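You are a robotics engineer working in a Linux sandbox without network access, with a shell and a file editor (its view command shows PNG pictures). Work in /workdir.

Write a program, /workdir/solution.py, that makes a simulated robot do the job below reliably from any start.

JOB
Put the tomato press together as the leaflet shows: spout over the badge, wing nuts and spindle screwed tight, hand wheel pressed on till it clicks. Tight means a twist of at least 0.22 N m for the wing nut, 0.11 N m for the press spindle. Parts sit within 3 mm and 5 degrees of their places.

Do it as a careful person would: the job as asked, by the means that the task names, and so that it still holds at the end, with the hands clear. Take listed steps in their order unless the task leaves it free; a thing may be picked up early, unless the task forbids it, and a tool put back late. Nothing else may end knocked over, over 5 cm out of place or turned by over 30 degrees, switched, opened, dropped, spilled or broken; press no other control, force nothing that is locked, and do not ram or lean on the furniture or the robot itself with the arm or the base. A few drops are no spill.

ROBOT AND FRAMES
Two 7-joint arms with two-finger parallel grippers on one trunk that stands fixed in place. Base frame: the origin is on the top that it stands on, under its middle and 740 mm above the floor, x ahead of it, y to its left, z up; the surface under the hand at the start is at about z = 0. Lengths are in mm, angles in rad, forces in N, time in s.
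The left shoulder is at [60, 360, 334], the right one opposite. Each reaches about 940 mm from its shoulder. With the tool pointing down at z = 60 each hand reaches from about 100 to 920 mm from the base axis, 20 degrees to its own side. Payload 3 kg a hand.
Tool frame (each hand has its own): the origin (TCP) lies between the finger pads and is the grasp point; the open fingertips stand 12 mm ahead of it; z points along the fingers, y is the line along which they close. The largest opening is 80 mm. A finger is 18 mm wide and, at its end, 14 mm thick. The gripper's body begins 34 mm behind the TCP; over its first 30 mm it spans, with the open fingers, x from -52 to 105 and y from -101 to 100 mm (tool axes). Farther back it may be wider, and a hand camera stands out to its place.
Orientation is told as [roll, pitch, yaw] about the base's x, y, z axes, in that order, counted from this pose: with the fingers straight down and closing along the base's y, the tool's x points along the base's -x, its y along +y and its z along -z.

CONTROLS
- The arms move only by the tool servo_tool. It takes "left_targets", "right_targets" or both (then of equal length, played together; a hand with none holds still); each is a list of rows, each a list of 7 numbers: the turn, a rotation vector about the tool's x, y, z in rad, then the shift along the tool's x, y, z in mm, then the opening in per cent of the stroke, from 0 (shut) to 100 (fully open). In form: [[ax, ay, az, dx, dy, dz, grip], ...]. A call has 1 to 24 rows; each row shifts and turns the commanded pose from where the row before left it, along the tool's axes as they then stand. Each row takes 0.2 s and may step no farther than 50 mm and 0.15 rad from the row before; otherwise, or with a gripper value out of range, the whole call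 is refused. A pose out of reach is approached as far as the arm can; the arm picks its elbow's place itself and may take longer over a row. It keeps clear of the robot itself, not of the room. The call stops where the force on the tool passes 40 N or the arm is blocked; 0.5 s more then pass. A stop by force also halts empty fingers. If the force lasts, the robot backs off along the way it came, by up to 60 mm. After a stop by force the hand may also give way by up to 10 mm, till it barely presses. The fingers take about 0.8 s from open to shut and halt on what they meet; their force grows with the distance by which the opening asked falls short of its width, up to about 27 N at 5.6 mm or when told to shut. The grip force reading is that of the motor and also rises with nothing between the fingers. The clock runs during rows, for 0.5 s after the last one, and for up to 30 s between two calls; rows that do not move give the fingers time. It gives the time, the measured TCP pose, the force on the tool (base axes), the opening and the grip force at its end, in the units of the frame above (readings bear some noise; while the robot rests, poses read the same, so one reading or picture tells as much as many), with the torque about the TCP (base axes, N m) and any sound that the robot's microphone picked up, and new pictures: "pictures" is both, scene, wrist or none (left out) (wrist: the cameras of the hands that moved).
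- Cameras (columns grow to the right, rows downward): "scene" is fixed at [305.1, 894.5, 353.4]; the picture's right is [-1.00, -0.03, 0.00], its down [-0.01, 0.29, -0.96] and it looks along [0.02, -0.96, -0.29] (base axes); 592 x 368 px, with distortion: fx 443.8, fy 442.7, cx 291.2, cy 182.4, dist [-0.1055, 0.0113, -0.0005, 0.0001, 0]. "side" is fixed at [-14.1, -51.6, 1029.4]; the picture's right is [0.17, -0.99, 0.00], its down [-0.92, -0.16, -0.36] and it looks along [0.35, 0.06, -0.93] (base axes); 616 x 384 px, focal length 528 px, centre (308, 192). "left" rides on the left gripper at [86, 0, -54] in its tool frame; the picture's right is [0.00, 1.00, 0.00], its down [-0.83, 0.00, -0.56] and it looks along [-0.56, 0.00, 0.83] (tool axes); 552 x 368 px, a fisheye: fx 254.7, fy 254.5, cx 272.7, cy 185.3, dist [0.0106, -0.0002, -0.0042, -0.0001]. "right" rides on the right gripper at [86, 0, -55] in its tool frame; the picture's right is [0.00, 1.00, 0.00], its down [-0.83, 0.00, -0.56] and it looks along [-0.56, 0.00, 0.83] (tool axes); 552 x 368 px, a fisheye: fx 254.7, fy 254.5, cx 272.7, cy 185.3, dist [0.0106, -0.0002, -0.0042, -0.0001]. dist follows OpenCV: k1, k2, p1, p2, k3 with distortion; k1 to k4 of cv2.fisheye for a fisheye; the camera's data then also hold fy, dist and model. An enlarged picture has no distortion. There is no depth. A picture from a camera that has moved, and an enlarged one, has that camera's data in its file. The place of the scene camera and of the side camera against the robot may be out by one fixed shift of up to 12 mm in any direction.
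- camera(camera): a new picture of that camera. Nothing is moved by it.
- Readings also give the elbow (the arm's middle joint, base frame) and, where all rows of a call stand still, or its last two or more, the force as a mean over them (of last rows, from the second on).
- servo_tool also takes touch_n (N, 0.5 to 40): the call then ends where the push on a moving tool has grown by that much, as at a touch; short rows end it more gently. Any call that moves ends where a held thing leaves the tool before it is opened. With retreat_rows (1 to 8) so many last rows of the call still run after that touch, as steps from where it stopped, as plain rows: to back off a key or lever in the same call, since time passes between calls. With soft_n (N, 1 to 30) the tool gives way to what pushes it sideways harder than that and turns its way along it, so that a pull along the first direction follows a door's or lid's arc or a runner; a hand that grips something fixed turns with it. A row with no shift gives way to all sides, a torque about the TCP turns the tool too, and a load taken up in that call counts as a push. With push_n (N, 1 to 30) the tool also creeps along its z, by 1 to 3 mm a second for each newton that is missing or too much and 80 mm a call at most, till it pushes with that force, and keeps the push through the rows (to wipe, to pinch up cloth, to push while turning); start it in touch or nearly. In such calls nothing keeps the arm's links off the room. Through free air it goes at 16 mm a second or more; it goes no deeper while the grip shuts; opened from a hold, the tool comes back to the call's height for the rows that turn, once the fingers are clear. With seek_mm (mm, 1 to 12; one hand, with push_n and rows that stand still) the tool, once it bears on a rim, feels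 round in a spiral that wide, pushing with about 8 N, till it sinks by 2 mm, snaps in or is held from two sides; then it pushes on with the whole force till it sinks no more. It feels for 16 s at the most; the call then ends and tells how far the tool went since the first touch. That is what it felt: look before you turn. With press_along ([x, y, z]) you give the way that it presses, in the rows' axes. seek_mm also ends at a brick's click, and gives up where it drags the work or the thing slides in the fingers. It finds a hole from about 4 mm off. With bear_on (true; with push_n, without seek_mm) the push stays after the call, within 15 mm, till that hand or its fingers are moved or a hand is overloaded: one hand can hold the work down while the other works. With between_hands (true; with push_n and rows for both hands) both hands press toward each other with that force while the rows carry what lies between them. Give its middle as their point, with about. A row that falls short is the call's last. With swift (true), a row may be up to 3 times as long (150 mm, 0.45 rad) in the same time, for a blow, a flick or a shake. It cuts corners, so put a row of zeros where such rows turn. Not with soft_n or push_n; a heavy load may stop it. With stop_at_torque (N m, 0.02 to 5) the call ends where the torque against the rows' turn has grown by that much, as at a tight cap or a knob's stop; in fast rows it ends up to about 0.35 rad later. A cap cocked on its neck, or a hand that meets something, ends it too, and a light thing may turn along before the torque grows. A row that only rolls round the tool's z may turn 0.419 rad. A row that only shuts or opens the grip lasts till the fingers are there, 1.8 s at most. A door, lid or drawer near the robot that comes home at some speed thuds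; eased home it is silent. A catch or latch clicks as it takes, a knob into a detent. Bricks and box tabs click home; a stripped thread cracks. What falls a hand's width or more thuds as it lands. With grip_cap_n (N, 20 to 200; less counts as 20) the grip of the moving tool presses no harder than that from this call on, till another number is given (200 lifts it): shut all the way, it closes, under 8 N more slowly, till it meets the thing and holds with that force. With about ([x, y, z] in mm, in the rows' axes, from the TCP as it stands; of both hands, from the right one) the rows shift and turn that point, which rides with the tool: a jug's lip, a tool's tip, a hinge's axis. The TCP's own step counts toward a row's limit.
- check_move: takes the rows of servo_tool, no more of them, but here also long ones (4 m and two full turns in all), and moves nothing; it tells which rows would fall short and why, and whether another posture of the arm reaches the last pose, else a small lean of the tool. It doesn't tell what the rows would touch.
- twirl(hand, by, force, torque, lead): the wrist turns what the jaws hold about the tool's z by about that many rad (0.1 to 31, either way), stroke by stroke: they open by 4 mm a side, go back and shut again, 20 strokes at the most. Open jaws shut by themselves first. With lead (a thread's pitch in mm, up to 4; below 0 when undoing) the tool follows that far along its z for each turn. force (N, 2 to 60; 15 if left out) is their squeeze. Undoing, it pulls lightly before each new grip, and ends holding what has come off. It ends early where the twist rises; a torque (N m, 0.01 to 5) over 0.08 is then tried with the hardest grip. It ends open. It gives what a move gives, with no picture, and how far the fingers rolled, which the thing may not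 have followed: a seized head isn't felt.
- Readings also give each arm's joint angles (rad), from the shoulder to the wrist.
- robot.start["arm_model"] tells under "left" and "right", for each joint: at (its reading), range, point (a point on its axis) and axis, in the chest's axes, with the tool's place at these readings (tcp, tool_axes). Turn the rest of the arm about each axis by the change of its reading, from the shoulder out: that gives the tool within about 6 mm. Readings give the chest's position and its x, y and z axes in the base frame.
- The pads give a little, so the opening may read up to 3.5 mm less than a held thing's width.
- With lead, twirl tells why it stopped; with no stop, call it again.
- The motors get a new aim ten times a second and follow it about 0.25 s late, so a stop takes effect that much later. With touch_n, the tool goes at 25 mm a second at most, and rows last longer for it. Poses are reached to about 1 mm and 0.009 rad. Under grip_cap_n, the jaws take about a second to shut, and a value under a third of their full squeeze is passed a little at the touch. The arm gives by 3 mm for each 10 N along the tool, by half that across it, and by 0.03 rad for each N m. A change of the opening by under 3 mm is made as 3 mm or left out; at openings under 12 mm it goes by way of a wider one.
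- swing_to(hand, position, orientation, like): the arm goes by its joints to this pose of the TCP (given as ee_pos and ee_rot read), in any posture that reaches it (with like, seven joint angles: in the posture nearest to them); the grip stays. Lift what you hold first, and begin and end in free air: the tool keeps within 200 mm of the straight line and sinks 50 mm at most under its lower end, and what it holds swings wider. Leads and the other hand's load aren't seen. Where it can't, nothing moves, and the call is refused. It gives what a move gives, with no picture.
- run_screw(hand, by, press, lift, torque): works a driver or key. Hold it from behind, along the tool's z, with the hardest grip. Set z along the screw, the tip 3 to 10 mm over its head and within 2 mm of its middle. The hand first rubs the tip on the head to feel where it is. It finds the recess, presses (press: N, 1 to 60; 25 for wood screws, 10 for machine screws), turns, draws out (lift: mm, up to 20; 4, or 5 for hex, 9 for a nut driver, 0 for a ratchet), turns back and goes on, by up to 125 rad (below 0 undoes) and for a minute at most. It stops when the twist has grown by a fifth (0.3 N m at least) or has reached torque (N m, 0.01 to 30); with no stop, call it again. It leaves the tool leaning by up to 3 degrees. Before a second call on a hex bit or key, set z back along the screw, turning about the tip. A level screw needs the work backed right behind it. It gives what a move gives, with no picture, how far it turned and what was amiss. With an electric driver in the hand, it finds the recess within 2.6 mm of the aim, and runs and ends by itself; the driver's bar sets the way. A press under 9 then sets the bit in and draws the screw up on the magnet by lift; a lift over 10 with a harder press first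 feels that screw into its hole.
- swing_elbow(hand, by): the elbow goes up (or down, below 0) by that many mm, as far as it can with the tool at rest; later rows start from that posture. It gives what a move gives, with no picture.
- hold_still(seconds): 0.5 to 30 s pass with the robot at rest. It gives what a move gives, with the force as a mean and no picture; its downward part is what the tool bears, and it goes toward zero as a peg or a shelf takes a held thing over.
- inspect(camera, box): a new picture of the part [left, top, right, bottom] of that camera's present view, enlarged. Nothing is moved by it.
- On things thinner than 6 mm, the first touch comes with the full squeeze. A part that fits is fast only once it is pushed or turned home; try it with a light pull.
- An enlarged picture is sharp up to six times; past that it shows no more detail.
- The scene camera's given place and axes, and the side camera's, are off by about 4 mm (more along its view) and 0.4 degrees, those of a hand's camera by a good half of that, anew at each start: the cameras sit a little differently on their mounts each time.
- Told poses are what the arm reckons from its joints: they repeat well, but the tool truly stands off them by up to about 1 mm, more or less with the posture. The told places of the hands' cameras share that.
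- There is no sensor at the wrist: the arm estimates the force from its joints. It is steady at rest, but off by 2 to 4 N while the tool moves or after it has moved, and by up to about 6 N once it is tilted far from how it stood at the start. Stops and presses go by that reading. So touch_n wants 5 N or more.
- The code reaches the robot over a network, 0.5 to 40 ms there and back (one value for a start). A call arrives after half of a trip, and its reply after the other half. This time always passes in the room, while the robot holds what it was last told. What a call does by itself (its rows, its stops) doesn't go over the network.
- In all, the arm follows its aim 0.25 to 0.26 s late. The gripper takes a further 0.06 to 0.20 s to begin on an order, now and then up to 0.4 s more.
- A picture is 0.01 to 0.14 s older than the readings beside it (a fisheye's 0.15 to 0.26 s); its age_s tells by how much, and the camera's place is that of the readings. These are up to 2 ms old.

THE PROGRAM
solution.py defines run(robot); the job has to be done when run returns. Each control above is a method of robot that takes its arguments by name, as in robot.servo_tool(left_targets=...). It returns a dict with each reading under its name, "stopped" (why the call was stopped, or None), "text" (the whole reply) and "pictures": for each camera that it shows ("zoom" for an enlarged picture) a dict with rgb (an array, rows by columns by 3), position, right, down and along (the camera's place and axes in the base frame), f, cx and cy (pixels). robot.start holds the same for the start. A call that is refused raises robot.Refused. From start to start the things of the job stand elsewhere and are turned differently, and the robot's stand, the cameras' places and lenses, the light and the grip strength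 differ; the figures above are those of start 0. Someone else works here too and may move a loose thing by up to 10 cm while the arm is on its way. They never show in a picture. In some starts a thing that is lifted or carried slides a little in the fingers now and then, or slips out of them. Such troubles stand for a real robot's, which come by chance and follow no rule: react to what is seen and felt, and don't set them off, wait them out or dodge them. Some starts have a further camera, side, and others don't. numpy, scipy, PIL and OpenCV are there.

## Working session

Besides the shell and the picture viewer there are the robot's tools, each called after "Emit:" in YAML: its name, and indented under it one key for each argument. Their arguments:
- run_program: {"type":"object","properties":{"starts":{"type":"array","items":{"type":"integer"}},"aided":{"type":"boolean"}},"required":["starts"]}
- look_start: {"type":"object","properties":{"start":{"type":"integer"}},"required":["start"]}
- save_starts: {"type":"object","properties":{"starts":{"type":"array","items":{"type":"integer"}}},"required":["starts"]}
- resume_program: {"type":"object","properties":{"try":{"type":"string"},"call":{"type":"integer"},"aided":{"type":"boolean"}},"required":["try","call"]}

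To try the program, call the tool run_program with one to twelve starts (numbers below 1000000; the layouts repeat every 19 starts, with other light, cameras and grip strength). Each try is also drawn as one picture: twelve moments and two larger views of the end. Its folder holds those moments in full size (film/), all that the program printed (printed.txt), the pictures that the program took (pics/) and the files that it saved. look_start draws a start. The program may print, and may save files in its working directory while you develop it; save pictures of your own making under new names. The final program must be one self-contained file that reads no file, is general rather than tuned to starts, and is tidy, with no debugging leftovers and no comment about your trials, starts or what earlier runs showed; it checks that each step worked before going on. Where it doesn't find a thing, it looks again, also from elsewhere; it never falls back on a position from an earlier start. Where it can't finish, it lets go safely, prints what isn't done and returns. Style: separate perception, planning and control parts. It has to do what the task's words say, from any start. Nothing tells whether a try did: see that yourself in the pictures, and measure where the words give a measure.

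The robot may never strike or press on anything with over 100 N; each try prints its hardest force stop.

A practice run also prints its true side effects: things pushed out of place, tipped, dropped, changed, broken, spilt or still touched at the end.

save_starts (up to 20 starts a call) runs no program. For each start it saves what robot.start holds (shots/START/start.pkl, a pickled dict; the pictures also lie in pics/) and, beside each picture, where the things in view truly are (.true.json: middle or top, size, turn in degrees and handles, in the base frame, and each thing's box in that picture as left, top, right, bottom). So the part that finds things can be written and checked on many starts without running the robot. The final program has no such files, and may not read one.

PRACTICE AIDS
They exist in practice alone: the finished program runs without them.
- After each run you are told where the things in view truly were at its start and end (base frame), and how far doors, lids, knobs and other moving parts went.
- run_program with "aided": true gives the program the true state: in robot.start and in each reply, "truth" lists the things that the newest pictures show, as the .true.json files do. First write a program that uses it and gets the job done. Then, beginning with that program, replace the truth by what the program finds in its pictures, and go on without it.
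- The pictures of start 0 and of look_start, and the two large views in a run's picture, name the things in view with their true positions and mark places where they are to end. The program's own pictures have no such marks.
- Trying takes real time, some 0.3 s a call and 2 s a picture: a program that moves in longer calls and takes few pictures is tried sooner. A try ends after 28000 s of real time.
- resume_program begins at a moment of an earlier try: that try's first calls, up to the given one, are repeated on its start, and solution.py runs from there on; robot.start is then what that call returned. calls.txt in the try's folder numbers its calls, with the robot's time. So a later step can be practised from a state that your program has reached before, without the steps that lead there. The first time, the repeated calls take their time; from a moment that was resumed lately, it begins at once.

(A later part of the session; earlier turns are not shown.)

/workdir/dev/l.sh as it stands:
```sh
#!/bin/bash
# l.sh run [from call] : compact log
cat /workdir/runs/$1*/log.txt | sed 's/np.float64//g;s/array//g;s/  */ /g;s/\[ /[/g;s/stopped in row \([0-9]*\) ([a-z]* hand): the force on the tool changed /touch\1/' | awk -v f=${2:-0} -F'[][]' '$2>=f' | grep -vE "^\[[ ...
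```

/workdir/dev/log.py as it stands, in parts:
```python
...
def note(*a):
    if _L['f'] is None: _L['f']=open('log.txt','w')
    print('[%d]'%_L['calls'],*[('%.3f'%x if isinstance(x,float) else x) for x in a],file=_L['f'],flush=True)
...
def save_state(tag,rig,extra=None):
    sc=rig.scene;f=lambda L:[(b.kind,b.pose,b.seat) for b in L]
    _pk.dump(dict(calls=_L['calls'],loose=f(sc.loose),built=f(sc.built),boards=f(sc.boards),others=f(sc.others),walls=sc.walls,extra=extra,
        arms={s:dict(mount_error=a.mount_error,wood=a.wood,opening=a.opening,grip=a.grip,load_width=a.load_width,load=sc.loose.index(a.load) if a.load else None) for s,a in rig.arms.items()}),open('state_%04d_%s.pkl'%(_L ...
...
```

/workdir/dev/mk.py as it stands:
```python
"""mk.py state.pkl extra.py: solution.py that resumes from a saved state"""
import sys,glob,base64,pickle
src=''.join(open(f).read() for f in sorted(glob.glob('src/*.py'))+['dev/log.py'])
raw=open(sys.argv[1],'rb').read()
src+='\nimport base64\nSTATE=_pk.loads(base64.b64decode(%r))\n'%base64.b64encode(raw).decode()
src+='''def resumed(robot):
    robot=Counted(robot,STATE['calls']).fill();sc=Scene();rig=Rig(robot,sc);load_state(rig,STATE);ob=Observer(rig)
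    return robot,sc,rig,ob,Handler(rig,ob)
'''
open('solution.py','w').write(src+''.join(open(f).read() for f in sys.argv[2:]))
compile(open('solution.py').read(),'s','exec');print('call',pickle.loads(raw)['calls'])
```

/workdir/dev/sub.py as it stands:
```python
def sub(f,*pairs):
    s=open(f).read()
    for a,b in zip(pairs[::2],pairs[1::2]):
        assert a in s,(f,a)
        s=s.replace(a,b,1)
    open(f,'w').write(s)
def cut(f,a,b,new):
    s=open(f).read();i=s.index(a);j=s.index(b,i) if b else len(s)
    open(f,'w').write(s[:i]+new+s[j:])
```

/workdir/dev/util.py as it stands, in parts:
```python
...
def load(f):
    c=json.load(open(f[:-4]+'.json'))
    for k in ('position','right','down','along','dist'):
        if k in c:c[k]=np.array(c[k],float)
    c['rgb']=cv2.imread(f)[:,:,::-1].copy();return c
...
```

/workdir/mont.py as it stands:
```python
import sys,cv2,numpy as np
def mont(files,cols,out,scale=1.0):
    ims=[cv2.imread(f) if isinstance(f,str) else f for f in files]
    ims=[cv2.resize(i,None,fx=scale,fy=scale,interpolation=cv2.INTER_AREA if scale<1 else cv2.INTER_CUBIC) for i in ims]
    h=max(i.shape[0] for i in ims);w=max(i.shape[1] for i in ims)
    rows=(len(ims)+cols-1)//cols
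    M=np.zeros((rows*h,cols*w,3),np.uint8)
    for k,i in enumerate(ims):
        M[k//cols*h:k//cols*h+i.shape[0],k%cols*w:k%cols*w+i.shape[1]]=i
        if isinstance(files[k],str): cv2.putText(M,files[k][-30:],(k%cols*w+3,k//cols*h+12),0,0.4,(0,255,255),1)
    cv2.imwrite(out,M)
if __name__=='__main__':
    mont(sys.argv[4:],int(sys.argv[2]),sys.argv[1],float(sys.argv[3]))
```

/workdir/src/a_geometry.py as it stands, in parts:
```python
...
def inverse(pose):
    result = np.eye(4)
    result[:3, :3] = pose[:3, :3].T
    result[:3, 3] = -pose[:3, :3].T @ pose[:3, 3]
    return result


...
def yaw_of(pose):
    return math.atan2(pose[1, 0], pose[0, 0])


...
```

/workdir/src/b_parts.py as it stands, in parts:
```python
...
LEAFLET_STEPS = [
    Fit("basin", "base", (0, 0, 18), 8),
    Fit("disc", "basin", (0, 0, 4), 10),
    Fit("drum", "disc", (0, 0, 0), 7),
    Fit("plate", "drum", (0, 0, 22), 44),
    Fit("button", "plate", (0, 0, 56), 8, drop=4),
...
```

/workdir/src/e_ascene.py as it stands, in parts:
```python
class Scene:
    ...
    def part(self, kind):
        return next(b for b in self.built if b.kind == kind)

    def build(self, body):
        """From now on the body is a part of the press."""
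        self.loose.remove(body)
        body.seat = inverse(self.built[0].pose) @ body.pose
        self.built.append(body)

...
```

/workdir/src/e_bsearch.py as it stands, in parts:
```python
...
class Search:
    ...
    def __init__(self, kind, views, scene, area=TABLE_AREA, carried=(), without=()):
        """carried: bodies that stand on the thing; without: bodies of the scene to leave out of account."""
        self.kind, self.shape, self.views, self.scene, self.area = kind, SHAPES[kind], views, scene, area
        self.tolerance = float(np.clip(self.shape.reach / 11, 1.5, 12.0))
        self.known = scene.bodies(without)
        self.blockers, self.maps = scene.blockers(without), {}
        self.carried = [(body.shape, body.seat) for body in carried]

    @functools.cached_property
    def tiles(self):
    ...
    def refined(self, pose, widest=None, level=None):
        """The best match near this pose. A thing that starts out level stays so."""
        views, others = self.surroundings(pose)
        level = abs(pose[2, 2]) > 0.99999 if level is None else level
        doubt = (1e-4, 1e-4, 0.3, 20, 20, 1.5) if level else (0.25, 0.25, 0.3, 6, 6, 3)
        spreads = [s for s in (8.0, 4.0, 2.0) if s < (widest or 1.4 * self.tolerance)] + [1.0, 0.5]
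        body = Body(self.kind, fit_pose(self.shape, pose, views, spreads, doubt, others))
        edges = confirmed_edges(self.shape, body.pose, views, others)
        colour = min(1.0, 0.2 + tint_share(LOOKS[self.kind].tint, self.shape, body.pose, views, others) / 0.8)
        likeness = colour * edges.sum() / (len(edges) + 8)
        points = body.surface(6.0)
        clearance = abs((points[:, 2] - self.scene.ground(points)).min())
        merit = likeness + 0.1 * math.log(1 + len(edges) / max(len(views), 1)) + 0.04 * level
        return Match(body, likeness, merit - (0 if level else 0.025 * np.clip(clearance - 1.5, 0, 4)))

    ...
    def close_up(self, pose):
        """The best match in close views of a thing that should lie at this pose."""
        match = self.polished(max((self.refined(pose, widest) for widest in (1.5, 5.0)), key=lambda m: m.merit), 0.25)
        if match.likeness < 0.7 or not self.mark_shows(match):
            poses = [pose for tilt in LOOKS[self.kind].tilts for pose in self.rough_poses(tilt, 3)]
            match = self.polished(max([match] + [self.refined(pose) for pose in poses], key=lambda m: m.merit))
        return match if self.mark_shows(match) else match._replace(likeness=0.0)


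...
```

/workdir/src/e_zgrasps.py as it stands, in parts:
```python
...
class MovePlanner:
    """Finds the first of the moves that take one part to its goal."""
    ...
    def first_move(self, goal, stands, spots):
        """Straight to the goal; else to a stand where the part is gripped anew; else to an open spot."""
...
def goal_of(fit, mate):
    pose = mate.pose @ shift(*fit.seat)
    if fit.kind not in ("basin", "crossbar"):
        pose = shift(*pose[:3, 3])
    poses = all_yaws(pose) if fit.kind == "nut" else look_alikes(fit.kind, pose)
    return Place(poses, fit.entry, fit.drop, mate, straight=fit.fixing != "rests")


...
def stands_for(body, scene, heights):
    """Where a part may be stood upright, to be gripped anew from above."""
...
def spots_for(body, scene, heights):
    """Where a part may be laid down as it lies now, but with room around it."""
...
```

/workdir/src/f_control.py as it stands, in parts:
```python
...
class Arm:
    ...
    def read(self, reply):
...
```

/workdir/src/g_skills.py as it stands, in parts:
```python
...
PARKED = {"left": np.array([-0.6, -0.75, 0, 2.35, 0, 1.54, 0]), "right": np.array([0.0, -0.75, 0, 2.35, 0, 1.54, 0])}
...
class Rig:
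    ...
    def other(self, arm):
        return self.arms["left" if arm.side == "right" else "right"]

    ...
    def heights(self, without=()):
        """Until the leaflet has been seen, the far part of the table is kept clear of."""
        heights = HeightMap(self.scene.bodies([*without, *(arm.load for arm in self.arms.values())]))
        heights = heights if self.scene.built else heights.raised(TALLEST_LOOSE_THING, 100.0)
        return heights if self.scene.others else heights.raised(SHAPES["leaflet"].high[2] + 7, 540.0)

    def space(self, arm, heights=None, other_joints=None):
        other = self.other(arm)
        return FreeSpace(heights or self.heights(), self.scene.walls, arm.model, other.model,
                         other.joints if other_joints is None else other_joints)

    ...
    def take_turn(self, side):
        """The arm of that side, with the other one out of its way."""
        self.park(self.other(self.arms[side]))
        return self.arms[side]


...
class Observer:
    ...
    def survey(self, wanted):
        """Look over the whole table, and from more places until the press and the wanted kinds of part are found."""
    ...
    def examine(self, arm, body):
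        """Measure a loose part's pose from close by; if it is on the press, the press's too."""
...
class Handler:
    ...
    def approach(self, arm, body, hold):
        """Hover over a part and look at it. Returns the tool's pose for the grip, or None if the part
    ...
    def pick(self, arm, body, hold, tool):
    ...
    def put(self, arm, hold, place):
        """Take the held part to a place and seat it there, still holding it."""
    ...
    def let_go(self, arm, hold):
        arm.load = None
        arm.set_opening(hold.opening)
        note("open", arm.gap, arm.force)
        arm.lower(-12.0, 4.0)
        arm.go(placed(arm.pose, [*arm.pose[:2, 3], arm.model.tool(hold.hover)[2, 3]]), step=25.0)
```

```bash
cd /workdir && dev/l.sh 024 | tail -120; ls runs/024_start23 | tail -30
```

```text
[229] TRUTH pierced drum 221.000 55.000 170.000 0 1
[231] TRUTH pierced drum 301.000 54.000 102.000 0 1
[232] TRUTH pierced drum 219.000 54.000 101.000 0 1
[235] press [297.71 57.13 -1.75] -1.655 moved [-0.22 -0.03 -0.78] 0.715
[235] support disc [299.00 56.09 20.17] moved [-0.04 0.02 0.10] 0.625
[237] grip drum 3.600 [0.22 -0.02 0.07] [0.00 0.00 -0.00] 0.735
[238] TRUTH pierced drum 300.000 58.000 67.000 0 1
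[239] TRUTH pierced drum 300.000 57.000 68.000 0 1
[240] TRUTH pierced drum 300.000 57.000 67.000 0 1
[243] settle 4 [0.78 -0.68 0.13] 0.007
[244] TRUTH juice basin 287.000 57.000 31.000 -95.000 0
[244] TRUTH pierced drum 300.000 58.000 60.000 0 0
[244] lower None [-0.39 0.12 4.56] [0.80 0.60 -0.10] [-0.07 0.23 0.12]
[245] TRUTH draining disc 299.000 57.000 33.000 0 0
[245] TRUTH pierced drum 300.000 58.000 59.000 0 0
[245] lower None [-0.40 0.19 3.97] [0.50 0.20 -0.20] [0.02 0.07 0.10]
[246] TRUTH pierced drum 300.000 58.000 55.000 0 0
[246] lower touch8[-0.30 -0.11 -0.59] [0.20 -0.30 2.40] [0.14 0.17 -0.02]
[247] open 14.900 [0.60 -0.40 1.80]
[255] press [297.74 57.16 -0.96] -1.659 moved [0.03 0.03 0.78] 0.528
[255] examine drum [299.60 56.64 52.83] 0.000 moved [0.61 0.59 -0.33] 0.665
[255] off [-0.03 0.81 -1.12] -0.089
[255] ===== plate right 0.000 0.971 True 35.600 35.600 0.000
[271] examine plate [268.90 258.28 38.86] 0.000 moved [-1.38 -2.27 -1.14] 0.770
[273] settle 1 [0.10 -0.02 0.36] 0.002
[274] down False [-0.30 -0.08 0.04] [-0.10 0.00 1.40]
[275] TRUTH pressing plate 270.000 258.000 40.000 0 0
[275] shut 23.800 [-0.40 -0.18 0.04] [-0.20 -0.50 1.70]
[276] TRUTH pressing plate 270.000 258.000 52.000 0 0
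[277] TRUTH pressing plate 271.000 258.000 125.000 0 0
[278] TRUTH pressing plate 270.000 258.000 125.000 0 0
[279] grip plate 23.800 [-0.42 1.78 -0.59] [-0.00 -0.00 0.01] 0.685
[280] TRUTH pressing plate 269.000 258.000 214.000 0 0
[281] TRUTH pressing plate 301.000 56.000 229.000 0 0
[282] TRUTH pressing plate 300.000 56.000 139.000 0 0
[283] TRUTH pressing plate 255.000 56.000 209.000 0 0
[284] TRUTH pressing plate 256.000 56.000 209.000 0 0
[286] TRUTH pressing plate 300.000 56.000 140.000 0 0
[287] TRUTH pressing plate 340.000 126.000 209.000 0 0
[290] press [296.74 55.89 -0.87] -1.658 moved [-1.01 -1.27 0.09] 0.617
[290] support drum [298.22 56.07 19.92] moved [-0.37 0.65 -0.00] 0.793
[292] grip plate 23.800 [0.79 -0.33 0.27] [0.00 0.00 -0.00] 0.742
[293] TRUTH pressing plate 300.000 57.000 123.000 0 0
[293] settle 0 [0.19 0.17 0.85] 0.002
[294] TRUTH pressing plate 300.000 58.000 114.000 0 0
[294] lower None [0.31 0.93 39.15] [-0.40 -2.20 -0.50] [0.38 -0.10 -0.17]
[295] TRUTH pressing plate 300.000 58.000 79.000 0 0
[295] lower None [0.11 0.73 3.95] [-0.10 -1.40 0.20] [0.39 -0.01 -0.07]
[296] TRUTH pressing plate 300.000 58.000 76.000 0 0
[296] lower touch5[0.31 0.43 1.35] [-0.30 -1.20 1.10] [0.32 -0.08 -0.07]
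[297] open 35.600 [-0.30 -1.30 1.20]
[307] press [296.65 56.47 -1.09] -1.655 moved [-0.09 0.58 -0.22] 0.649
[307] examine plate [299.13 55.95 75.70] 0.000 moved [0.90 -0.12 1.77] 0.620
[307] off [0.52 1.10 1.99] -2.122
[307] ===== button left -1.082 4.239 True 31.000 36.000 4
[321] examine button [205.19 -130.80 10.69] 1.570 moved [-0.32 0.38 -1.34] 0.854
[322] settle 0 [-0.01 0.02 0.18] 0.007
[323] down False [-0.39 -0.62 -0.98] [2.90 0.90 -0.60]
[324] TRUTH thrust button 206.000 -132.000 12.000 0 90
[324] shut 22.800 [-0.49 -0.62 -1.08] [1.60 1.90 -1.40]
[325] TRUTH thrust button 206.000 -132.000 24.000 0 90
[326] TRUTH thrust button 206.000 -131.000 79.000 0 90
[328] grip button 22.800 [-0.26 0.84 -0.06] [-0.00 -0.00 0.02] 0.877
[329] TRUTH thrust button 206.000 -131.000 209.000 0 90
[330] TRUTH thrust button 301.000 3.000 196.000 0 61
[331] TRUTH thrust button 301.000 56.000 244.000 0 1
[332] TRUTH thrust button 301.000 55.000 155.000 0 0
[333] TRUTH thrust button 262.000 78.000 185.000 0 0
[336] TRUTH thrust button 301.000 55.000 154.000 0 0
[338] press [296.57 57.63 -1.16] -1.651 moved [-0.08 1.17 -0.07] 0.809
[338] support plate [299.55 57.19 43.43] moved [0.50 0.07 -0.20] 0.822
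[340] grip button 22.800 [0.58 0.02 0.60] [0.00 0.01 -0.01] 0.865
[341] TRUTH thrust button 301.000 57.000 120.000 0 0
[342] TRUTH thrust button 301.000 58.000 120.000 0 0
[344] TRUTH thrust button 301.000 57.000 119.000 0 0
[346] settle 4 [-0.07 -0.65 -0.65] 0.004
[347] TRUTH thrust button 301.000 57.000 110.000 0 0
[347] lower None [0.17 -0.45 2.95] [-2.00 -0.10 -0.20] [-0.20 -0.16 -0.09]
[348] TRUTH thrust button 300.000 58.000 107.000 0 0
[348] open 36.000 [-1.80 -0.40 0.20]
[358] press [297.31 57.66 -0.74] -1.650 moved [0.74 0.03 0.41] 0.773
[358] examine button [299.29 57.24 106.53] 0.000 moved [-0.09 0.04 0.00] 0.821
[358] off [0.67 0.47 -0.41] -1.457
[358] ===== sleeve left 0.000 1.437 True 32.000 32.000 0.000
[369] examine sleeve [360.40 -154.28 62.14] 0.000 moved [0.07 1.33 -0.86] 0.831
[370] settle 0 [-0.10 0.35 0.04] 0.005
[371] down False [0.00 0.05 -0.14] [2.10 0.20 1.80]
[372] TRUTH column sleeve 361.000 -155.000 63.000 0 0
[372] TRUTH wing nut 228.000 -172.000 16.000 0.000 90
[372] TRUTH wing nut 312.000 -248.000 16.000 -136.000 90
[372] TRUTH press spindle 234.000 -218.000 20.000 -79.000 90
[372] shut 18.200 [0.10 -0.45 -0.14] [2.50 1.40 0.50]
[373] TRUTH column sleeve 361.000 -155.000 75.000 0 0
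[373] TRUTH press spindle 235.000 -226.000 20.000 -79.000 90
[374] TRUTH column sleeve 360.000 -155.000 129.000 0 0
[376] grip sleeve 18.200 [-0.62 0.50 0.26] [0.00 0.00 0.00] 0.865
[377] TRUTH column sleeve 360.000 -155.000 238.000 0 0
[378] TRUTH column sleeve 320.000 -96.000 246.000 0 1
[379] TRUTH column sleeve 291.000 -25.000 231.000 0 0
[380] TRUTH column sleeve 210.000 -24.000 231.000 0 0
[381] TRUTH column sleeve 211.000 -24.000 231.000 0 0
[384] TRUTH column sleeve 290.000 55.000 232.000 0 1
[387] TRUTH column sleeve 290.000 -25.000 231.000 0 0
[387] press [297.90 57.96 -0.05] -1.654 moved [0.60 0.30 0.69] 0.721
[387] support base [298.00 57.36 -1.26] moved [0.09 -0.60 -1.21] 0.738
[388] TRUTH column sleeve 290.000 -25.000 232.000 0 0
[389] grip sleeve 18.200 [-0.19 0.23 0.04] [0.00 0.00 -0.00] 0.795
[390] TRUTH column sleeve 292.000 -25.000 216.000 0 0
[390] settle 0 [-0.04 0.34 0.39] 0.004
[391] TRUTH column sleeve 292.000 -25.000 206.000 0 0
[391] lower None [0.35 0.01 132.81] [1.20 -0.10 -1.50] [-0.07 0.16 0.11]
[392] TRUTH column sleeve 291.000 -24.000 112.000 0 1
[393] TRUTH column sleeve 291.000 -24.000 77.000 0 1
[393] lower None [-0.46 0.36 4.01] [0.50 1.40 -0.20] [-0.11 0.15 0.01]
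[394] TRUTH column sleeve 291.000 -24.000 74.000 0 1
[394] lower None [-0.76 0.46 0.61] [1.60 -0.10 0.80] [0.05 0.20 0.01]
[395] TRUTH column sleeve 290.000 -24.000 73.000 0 0
[395] open 32.300 [1.60 -0.10 1.50]
[405] press [298.36 57.79 -0.44] -1.657 moved [0.36 0.42 0.82] 0.602
[405] examine sleeve [290.27 -23.55 71.62] 0.000 moved [-0.08 0.64 -0.12] 0.452
s032_271.jpg
s033_279.jpg
s034_290.jpg
s035_290.jpg
s036_292.jpg
s037_307.jpg
s038_307.jpg
s039_321.jpg
s040_321.jpg
s041_328.jpg
s042_338.jpg
s043_338.jpg
s044_340.jpg
s045_358.jpg
s046_358.jpg
s047_369.jpg
s048_369.jpg
s049_376.jpg
s050_387.jpg
s051_387.jpg
s052_389.jpg
s053_405.jpg
s054_405.jpg
solution.py
state_0056_basin.pkl
state_0103_disc.pkl
state_0204_drum.pkl
state_0255_plate.pkl
state_0307_button.pkl
state_0358_sleeve.pkl
```

```bash
cd /workdir && python3 mont.py v/a.jpg 2 1 runs/024_start23/s047_369.jpg runs/024_start23/s048_369.jpg runs/024_start23/s053_405.jpg runs/024_start23/s054_405.jpg; awk '$1>=356 && $1<=376' runs/024_start23/moves.txt | sed 's/  */ /g'; dev/l.sh 024 | head -20
```

```text
358 servo l 3 [304.30 57.30 159.30] [-0.02 -1.09 -3.12] [ 0.24 0.39 0.39 2.18 0.44 1.54 -2.71] [-0.70 -3.30 -0.20] 36.0 
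359 servo l 1 [303.90 57.70 159.10] [-0.02 -1.09 -3.12] [ 0.24 0.39 0.39 2.19 0.44 1.54 -2.71] [-0.20 -3.40 0.20] 32.0 
360 servo l 3 [303.00 56.60 269.80] [-0.02 -1.08 -3.12] [ 0.20 0.17 0.41 2.15 0.50 1.77 -2.64] [-0.10 -2.10 1.20] 32.0 
361 swing l 0 [351.30 -18.50 209.10] [-0.48 0.25 -1.45] [ 0.44 0.24 0.40 2.09 0.18 1.31 -0.63] [ 2.80 -0.30 0.90] 32.0 
362 swing l 0 [ 359.90 -155.70 210.60] [ 0.00 -0.00 0.24] [ 0.71 0.30 0.35 2.02 -0.14 0.84 1.39] [ 3.40 -1.20 -1.30] 32.0 
363 servo l 4 [ 360.20 -155.70 180.20] [-0.01 0.00 0.25] [ 0.72 0.35 0.34 2.04 -0.16 0.77 1.41] [ 0.80 -0.30 0.30] 32.0 {'touch_n': 15.0} 
364 servo l 3 [400.30 -86.20 179.90] [-0.01 0.01 0.25] [ 0.60 0.26 0.32 2.17 -0.11 0.72 1.24] [ 0.50 0.70 -0.30] 32.0 
367 servo l 4 [ 360.30 -155.60 179.60] [-0.00 -0.00 0.25] [ 0.72 0.35 0.34 2.04 -0.17 0.77 1.41] [ 0.90 -0.10 1.10] 32.0 
370 servo l 2 [ 360.30 -154.60 136.50] [-0.01 0.00 0.25] [ 0.73 0.43 0.31 2.05 -0.20 0.68 1.43] [1.20 1.40 0.40] 32.0 
371 servo l 9 [ 360.20 -154.20 114.40] [-0.01 0.00 0.25] [ 0.74 0.47 0.30 2.05 -0.23 0.64 1.44] [2.10 0.20 1.80] 32.0 {'touch_n': 9.0} 
372 servo l 1 [ 360.30 -154.70 114.40] [ 0.00 -0.00 0.25] [ 0.75 0.48 0.30 2.04 -0.23 0.65 1.45] [2.50 1.40 0.50] 18.2 
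373 servo l 4 [ 360.40 -154.50 126.00] [ 0.00 -0.00 0.25] [ 0.74 0.45 0.30 2.05 -0.22 0.67 1.44] [ 2.20 -0.80 -0.20] 18.2 
374 servo l 3 [ 359.70 -154.30 180.10] [ 0.00 -0.00 0.25] [ 0.72 0.35 0.33 2.04 -0.16 0.78 1.41] [ 2.50 -0.10 -1.60] 18.2 
[56] base [((0.72), ([297.00, 57.00, 77.00]), 0)]
[56] crossbar [((0.75), ([430.00, -201.00, 20.00]), 0), ((0.1), ([352.00, 500.00, 13.00]), 0)]
[56] basin [((0.69), ([402.00, 410.00, 19.00]), 0), ((0.29), ([427.00, 242.00, 22.00]), 0)]
[56] drum [((0.75), ([415.00, 255.00, 40.00]), 0), ((0.28), ([254.00, 421.00, 39.00]), 0)]
[56] plate [((0.82), ([270.00, 261.00, 39.00]), 0), ((0.13), ([424.00, 625.00, 31.00]), 0)]
[56] disc [((0.71), ([257.00, 415.00, 20.00]), 0), ((0.42), ([415.00, 256.00, 19.00]), 0)]
[56] wheel [((0.7), ([337.00, -329.00, 18.00]), 0), ((0.42), ([257.00, 399.00, 21.00]), 0)]
[56] spindle [((0.61), ([232.00, -210.00, 19.00]), 89), ((0.34), ([240.00, -189.00, 16.00]), 76)]
[56] button [((0.57), ([206.00, -131.00, 10.00]), 91), ((0.29), ([234.00, -177.00, 11.00]), 0)]
[56] nut [((0.64), ([310.00, -250.00, 15.00]), 89), ((0.66), ([226.00, -173.00, 14.00]), 85), ((0.13), ([219.00, -129.00, 11.00]), 0)]
[56] ===== basin left 0.000 1.364 True 22.000 22.000 0.000
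[68] examine basin [400.78 410.41 19.70] 0.000 moved [-1.22 0.82 -1.30] 0.694
[69] settle 0 [0.29 -0.47 0.50] 0.004
[70] down False [0.71 0.77 -0.10] [1.80 -0.60 0.00]
[71] TRUTH juice basin 401.000 411.000 21.000 -90.000 0
[71] shut 9.200 [-0.09 0.97 -0.00] [0.50 -0.80 0.80]
[72] TRUTH juice basin 401.000 411.000 33.000 -90.000 0
[73] TRUTH juice basin 400.000 410.000 68.000 -90.000 0
[74] TRUTH juice basin 401.000 410.000 68.000 -90.000 0
[75] grip basin 9.200 [-0.72 0.43 0.02] [0.00 -0.01 0.00] 0.686
```

View /workdir/v/a.jpg

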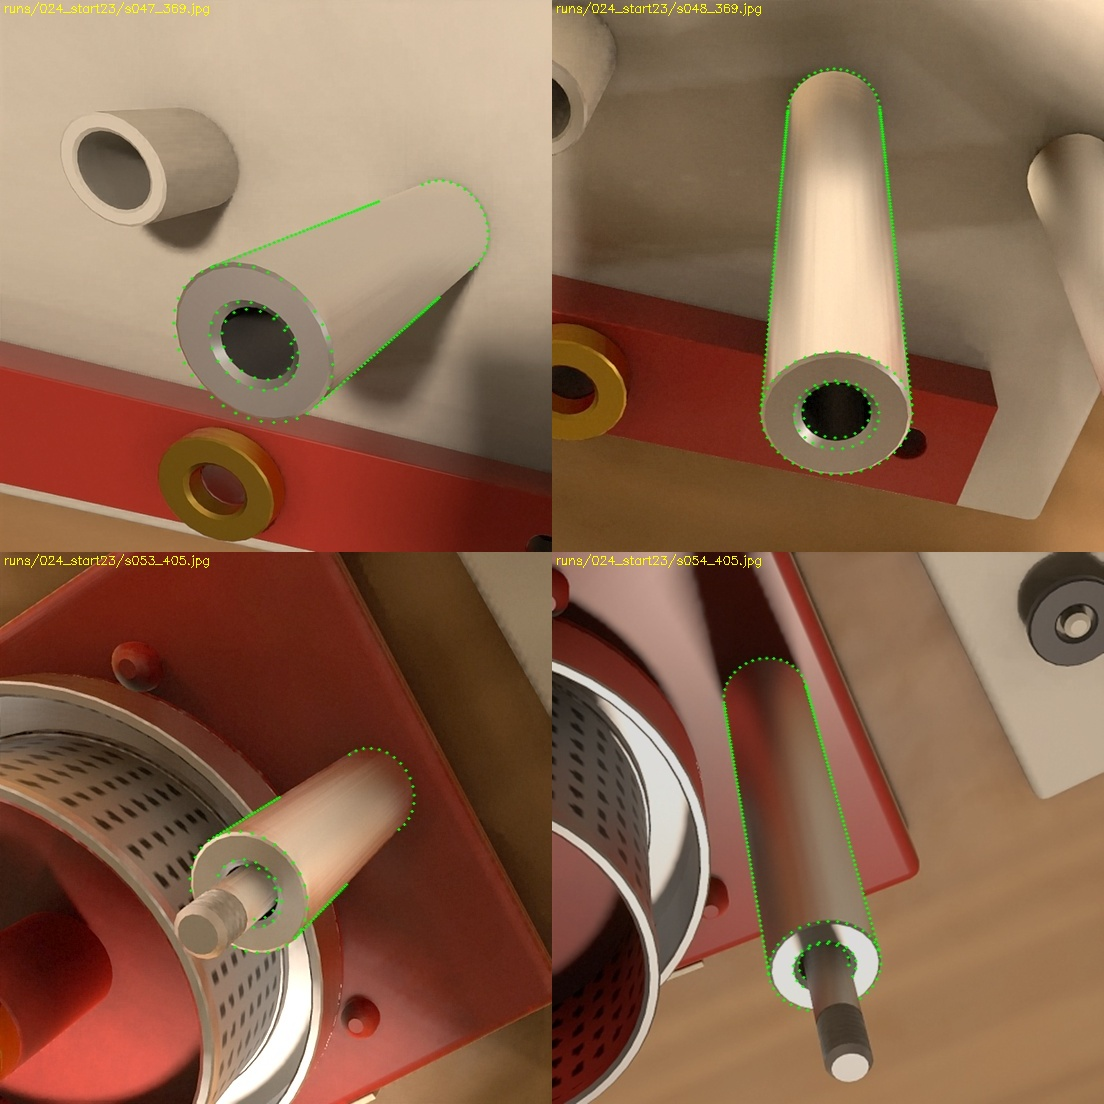

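```bash
cd /workdir && ls runs/024_start23 | grep -v '^[sd][0-9]'; cat runs/024_start23/printed.txt | tail; grep -E "TRUTH.*(board|nut|spindle|washer|crossbar|wheel)" runs/024_start23/log.txt; ls shots | head -30; python3 - <<'E'
import json,glob
f=sorted(glob.glob('shots/4/pics/*side*.true.json')+glob.glob('shots/23/pics/*side*.true.json'))
print(f)
for t in json.load(open(f[0])) if isinstance(json.load(open(f[0])),list) else json.load(open(f[0]))['things']: print({k:v for k,v in t.items() if k!='box'})
E
cat dev/vis.py | head -40
```

```text
calls.txt
film
film.png
log.txt
moves.txt
pics
printed.txt
solution.py
state_0056_basin.pkl
state_0103_disc.pkl
state_0204_drum.pkl
state_0255_plate.pkl
state_0307_button.pkl
state_0358_sleeve.pkl
  File "<frozen runpy>", line 203, in _run_module_as_main
  File "<frozen runpy>", line 88, in _run_code
  File "solution.py", line 2206, in run
    hd.put(arm,m.put,m.place);hd.let_go(arm,m.put);ob.examine(arm,body)
                                                   ~~~~~~~~~~^^^^^^^^^^
  File "solution.py", line 2037, in examine
    raise Trouble(f"the {body.kind} is not where it was")
<run_path>.Trouble: the sleeve is not where it was
[372]     TRUTH wing nut 228.000 -172.000 16.000 0.000 90
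[372]     TRUTH wing nut 312.000 -248.000 16.000 -136.000 90
[372]     TRUTH press spindle 234.000 -218.000 20.000 -79.000 90
[373]     TRUTH press spindle 235.000 -226.000 20.000 -79.000 90
0
1
10
11
12
13
14
15
16
17
18
2
3
4
5
6
7
8
9
['shots/4/pics/000_side.true.json']
{'name': 'press base', 'centre': [297.0, 57.0, 78.0], 'size': [200.0, 138.0, 156.0], 'yaw': -95.0, 'tilt': 0, 'foot_top_z': [0.0, 156.0]}
{'name': 'juice basin', 'centre': [401.0, 410.0, 21.0], 'size': [120.0, 144.0, 26.0], 'yaw': -90.0, 'tilt': 0, 'foot_top_z': [8.0, 34.0]}
{'name': 'draining disc', 'centre': [257.0, 415.0, 19.0], 'size': [87.0, 87.0, 22.0], 'yaw': -90.0, 'tilt': 0, 'foot_top_z': [8.0, 30.0]}
{'name': 'pierced drum', 'centre': [415.0, 255.0, 41.0], 'size': [96.0, 96.0, 66.0], 'yaw': -90.0, 'tilt': 0, 'foot_top_z': [8.0, 74.0]}
{'name': 'pressing plate', 'centre': [270.0, 260.0, 40.0], 'size': [87.0, 87.0, 64.0], 'yaw': -90.0, 'tilt': 0, 'foot_top_z': [8.0, 72.0]}
{'name': 'thrust button', 'centre': [205.0, -130.0, 12.0], 'size': [24.0, 24.0, 14.0], 'yaw': 98.0, 'tilt': 90, 'foot_top_z': [-5.0, 28.0]}
{'name': 'press crossbar', 'centre': [430.0, -200.0, 20.0], 'size': [200.0, 32.0, 24.0], 'yaw': -90.0, 'tilt': 0, 'foot_top_z': [8.0, 32.0]}
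{'name': 'column sleeve', 'centre': [360.0, -100.0, 63.0], 'size': [20.0, 20.0, 110.0], 'yaw': -90.0, 'tilt': 0, 'foot_top_z': [8.0, 118.0]}
{'name': 'washer', 'centre': [270.0, -95.0, 18.0], 'size': [22.0, 22.0, 3.0], 'yaw': -90.0, 'tilt': 0, 'foot_top_z': [16.0, 19.0]}
{'name': 'column sleeve', 'centre': [360.0, -155.0, 63.0], 'size': [20.0, 20.0, 110.0], 'yaw': -90.0, 'tilt': 0, 'foot_top_z': [8.0, 118.0]}
{'name': 'washer', 'centre': [270.0, -145.0, 18.0], 'size': [22.0, 22.0, 3.0], 'yaw': -90.0, 'tilt': 0, 'foot_top_z': [16.0, 19.0]}
{'name': 'wing nut', 'centre': [226.0, -172.0, 16.0], 'size': [42.0, 16.0, 21.0], 'yaw': 0.0, 'tilt': 90, 'foot_top_z': [8.0, 24.0]}
{'name': 'wing nut', 'centre': [310.0, -250.0, 16.0], 'size': [42.0, 16.0, 21.0], 'yaw': -136.0, 'tilt': 90, 'foot_top_z': [8.0, 24.0]}
{'name': 'press spindle', 'centre': [232.0, -210.0, 20.0], 'size': [24.0, 24.0, 65.0], 'yaw': -165.0, 'tilt': 90, 'foot_top_z': [8.0, 32.0]}
{'name': 'hand wheel', 'centre': [337.0, -328.0, 22.0], 'size': [56.0, 56.0, 27.0], 'yaw': -112.0, 'tilt': 0, 'foot_top_z': [8.0, 35.0]}
{'name': 'press leaflet', 'centre': [614.0, 76.0, 133.0], 'size': [420.0, 193.0, 265.0], 'yaw': -95.0, 'tilt': 0, 'foot_top_z': [0.0, 265.0]}
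import glob,sys,json,pickle,time
sys.path.insert(0,'/workdir/dev');sys.path.insert(0,'/workdir')
import util,mont
exec(''.join(open(f).read() for f in sorted(glob.glob('/workdir/src/*.py'))))
np.set_printoptions(suppress=True,linewidth=200,precision=3)
def view_of(f,fix=np.eye(4)):
    c=util.load(f);return View(c['rgb'],camera_pose(c)@fix,c['f'],(c['cx']-.5,c['cy']-.5))
def draw(v,items,scale=1.,gain=None,crop=None):
    im=v.rgb[:,:,::-1].astype(np.float32);g=gain or 200/np.percentile(im,97)
    im=cv2.resize(np.clip(255*(im*g/255)**0.75,0,255).astype(np.uint8),None,fx=scale,fy=scale,interpolation=cv2.INTER_CUBIC)
    allu=[]
    for sh,pose in items:
        p,t=visible_edges(sh,pose,v)
        U=(v.project(apply(pose,p))+.5)*scale-.5;allu.append(U)
        for u in U: cv2.circle(im,(int(round(u[0]*16)),int(round(u[1]*16))),14,(0,255,0),-1,cv2.LINE_AA,4)
    if crop and len(allu[0]):
        lo=np.maximum(allu[0].min(0)-crop,0).astype(int);hi=(allu[0].max(0)+crop).astype(int);im=im[lo[1]:hi[1],lo[0]:hi[0]]
    return im
def bundle(items,fix,spreads=(4,3,2,1.5,1,0.7,.5,.35,.35)):
    """items: [shape,pose,[views],doubt]; views carry .told"""
    for sp in spreads:
        for it in range(4):
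            n=len(items);A=np.zeros((6*n+6,)*2);b=np.zeros(6*n+6)
            for k,(sh,pose,views,doubt) in enumerate(items):
                piv=apply(pose,sh.middle);s=slice(6*k,6*k+6);A[s,s]+=np.diag(1/np.square(doubt))
                for v in views:
                    v.pose=v.told@fix
                    a,c=edge_equations(v,pose,visible_edges(sh,pose,v),sp,piv)
                    R=v.pose[:3,:3];d=piv-v.eye;D=np.array([[0,-d[2],d[1]],[d[2],0,-d[0]],[-d[1],d[0],0]])
                    M=np.zeros((6,6*n+6));M[:,s]=np.eye(6);M[:3,-6:-3]=-R;M[3:,-6:-3]=D@R;M[3:,-3:]=-R
                    A+=M.T@a@M;b+=M.T@c
            A[-6:,-6:]+=np.diag([1e4]*3+[.1]*3)
            x=np.linalg.solve(A,b)
            for k,i in enumerate(items): i[1]=nudged(i[1],x[6*k:6*k+6],apply(i[1],i[0].middle))
            fix=fix@shift(*x[-3:])@turn(x[-6:-3])
    for i in items:
        for v in i[2]: v.pose=v.told@fix
    return fix
def profile(pose,views,rmax,zmin,zmax,s):
    rs=np.arange(0,rmax,s);zs=np.arange(zmax,zmin,-s);a=circle_of(72);out=[]
```

```bash
cd /workdir && python3 - <<'E'
exec(open('dev/sub.py').read())
sub('src/e_bsearch.py',
'''        self.carried = [(body.shape, body.seat) for body in carried]
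''','''        self.carried = [(body.shape, body.seat) for body in carried]
        self.least_colour = 0.2
''',
'''colour = min(1.0, 0.2 + tint_share''','''colour = min(1.0, self.least_colour + tint_share''',
'''        """The best match in close views of a thing that should lie at this pose."""
''','''        """The best match in close views of a thing that should lie at this pose. Colour counts for
        little here, as polished parts mirror what is around them."""
        self.least_colour = 0.7
''')
E
cat > dev/z2.py <<'E'
def run(robot):
    robot,sc,rig,ob,hd=resumed(robot)
    for fit in LEAFLET_STEPS[len(sc.built)-1:10]:
        save_state(fit.kind,rig)
        body=[b for b in sc.loose if b.kind==fit.kind][0]
        for rep in range(5):
            H=rig.heights([body]);sp={s:rig.space(a,H,PARKED[rig.other(a).side]) for s,a in rig.arms.items()}
            goal=goal_of(fit,sc.part(fit.mate))
            m=MovePlanner(body,sp).first_move(goal,stands_for(body,sc,H),spots_for(body,sc,H))
            note('=====',fit.kind,m.side,m.pick.grasp.lean,m.cost,m.place is goal,m.pick.opening,m.put.opening,m.put.rise)
            arm=rig.take_turn(m.side)
            try: tool=hd.approach(arm,body,m.pick)
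            except Trouble as e:
                note('TROUBLE',e);ob.survey([fit.kind]);body=[b for b in sc.loose if b.kind==fit.kind][0];continue
            if tool is None: continue
            hd.pick(arm,body,m.pick,tool)
            hd.put(arm,m.put,m.place);hd.let_go(arm,m.put);ob.examine(arm,body)
            note('off',(inverse(sc.part(fit.mate).pose)@body.pose)[:3,3]-fit.seat,yaw_of(inverse(sc.built[0].pose)@body.pose))
            if m.place is goal: break
        sc.build(body)
    save_state('end',rig)
E
python3 dev/mk.py runs/024_start23/state_0358_sleeve.pkl dev/z2.py; sed -n '356,360p' runs/024_start23/calls.txt | cut -c1-150
```

```text
call 358
356 489.4 s hold_still
357 489.4 s inspect
358 490.6 s servo_tool
359 494.1 s servo_tool
360 495.3 s servo_tool
```

Emit:
resume_program:
  try: "024_start23"
  call: 358
  aided: true

```text
start 23: the program crashed; ended at 806 s after 239 calls; force stops 0; side effects: press washer1 is still touched; picture: runs/025_start23/film.png
truly, at the start (base frame, mm): press base middle [297.0, 57.0, 78.0], turned -95.0 degrees; juice basin middle [401.0, 410.0, 21.0], turned -90.0 degrees; draining disc middle [257.0, 415.0, 19.0], turned -90.0 degrees; pierced drum middle [415.0, 255.0, 41.0], turned -90.0 degrees; pressing plate middle [270.0, 260.0, 40.0], turned -90.0 degrees; thrust button middle [205.0, -130.0, 12.0], turned 98.0 degrees; press crossbar middle [430.0, -200.0, 20.0], turned -90.0 degrees; column sleeve middle [360.0, -100.0, 63.0], turned -90.0 degrees; washer middle [270.0, -95.0, 18.0], turned -90.0 degrees; column sleeve middle [360.0, -155.0, 63.0], turned -90.0 degrees; washer middle [270.0, -145.0, 18.0], turned -90.0 degrees; wing nut middle [226.0, -172.0, 16.0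], turned 0.0 degrees; wing nut middle [310.0, -250.0, 16.0], turned -136.0 degrees; press spindle middle [232.0, -210.0, 20.0], turned -165.0 degrees; hand wheel middle [337.0, -328.0, 22.0], turned -112.0 degrees; press leaflet middle [614.0, 76.0, 133.0], turned -95.0 degrees
truly, at the end (base frame, mm): press base middle [297.0, 57.0, 78.0], turned -95.0 degrees; juice basin middle [287.0, 57.0, 31.0], turned -95.0 degrees; draining disc middle [299.0, 57.0, 33.0], turned -129.0 degrees; pierced drum middle [300.0, 58.0, 55.0], turned -93.0 degrees; pressing plate middle [300.0, 58.0, 76.0], turned -138.0 degrees; thrust button middle [300.0, 58.0, 107.0], turned 123.0 degrees; press crossbar middle [298.0, 57.0, 140.0], turned -95.0 degrees; column sleeve middle [305.0, 140.0, 73.0], turned 155.0 degrees; washer middle [272.0, -95.0, 18.0], turned -90.0 degrees; column sleeve middle [290.0, -24.0, 73.0], turned 36.0 degrees; washer middle [289.0, -27.0, 196.0], turned -164.0 degrees; wing nut middle [230.0, -172.0, 16.0], turned 0.0 degrees; wing nut middle [313.0, -248.0, 16.0], turned -136.0 degrees; press spindle middle [237.0, -226.0, 20.0], turned -79.0 degrees; hand wheel middle [339.0, -328.0, 22.0], turned -112.0 degrees; white peg board middle [342.0, -200.0, 21.0], turned -90.0 degrees
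Traceback (most recent call last):
  File "solution.py", line 2211, in run
    hd.put(arm,m.put,m.place);hd.let_go(arm,m.put);ob.examine(arm,body)
    ~~~~~~^^^^^^^^^^^^^^^^^^^
  File "solution.py", line 2125, in put
    raise Trouble(f"the {arm.load.kind} does not go onto the {place.support.kind}")
<run_path>.Trouble: the washer does not go onto the base
```

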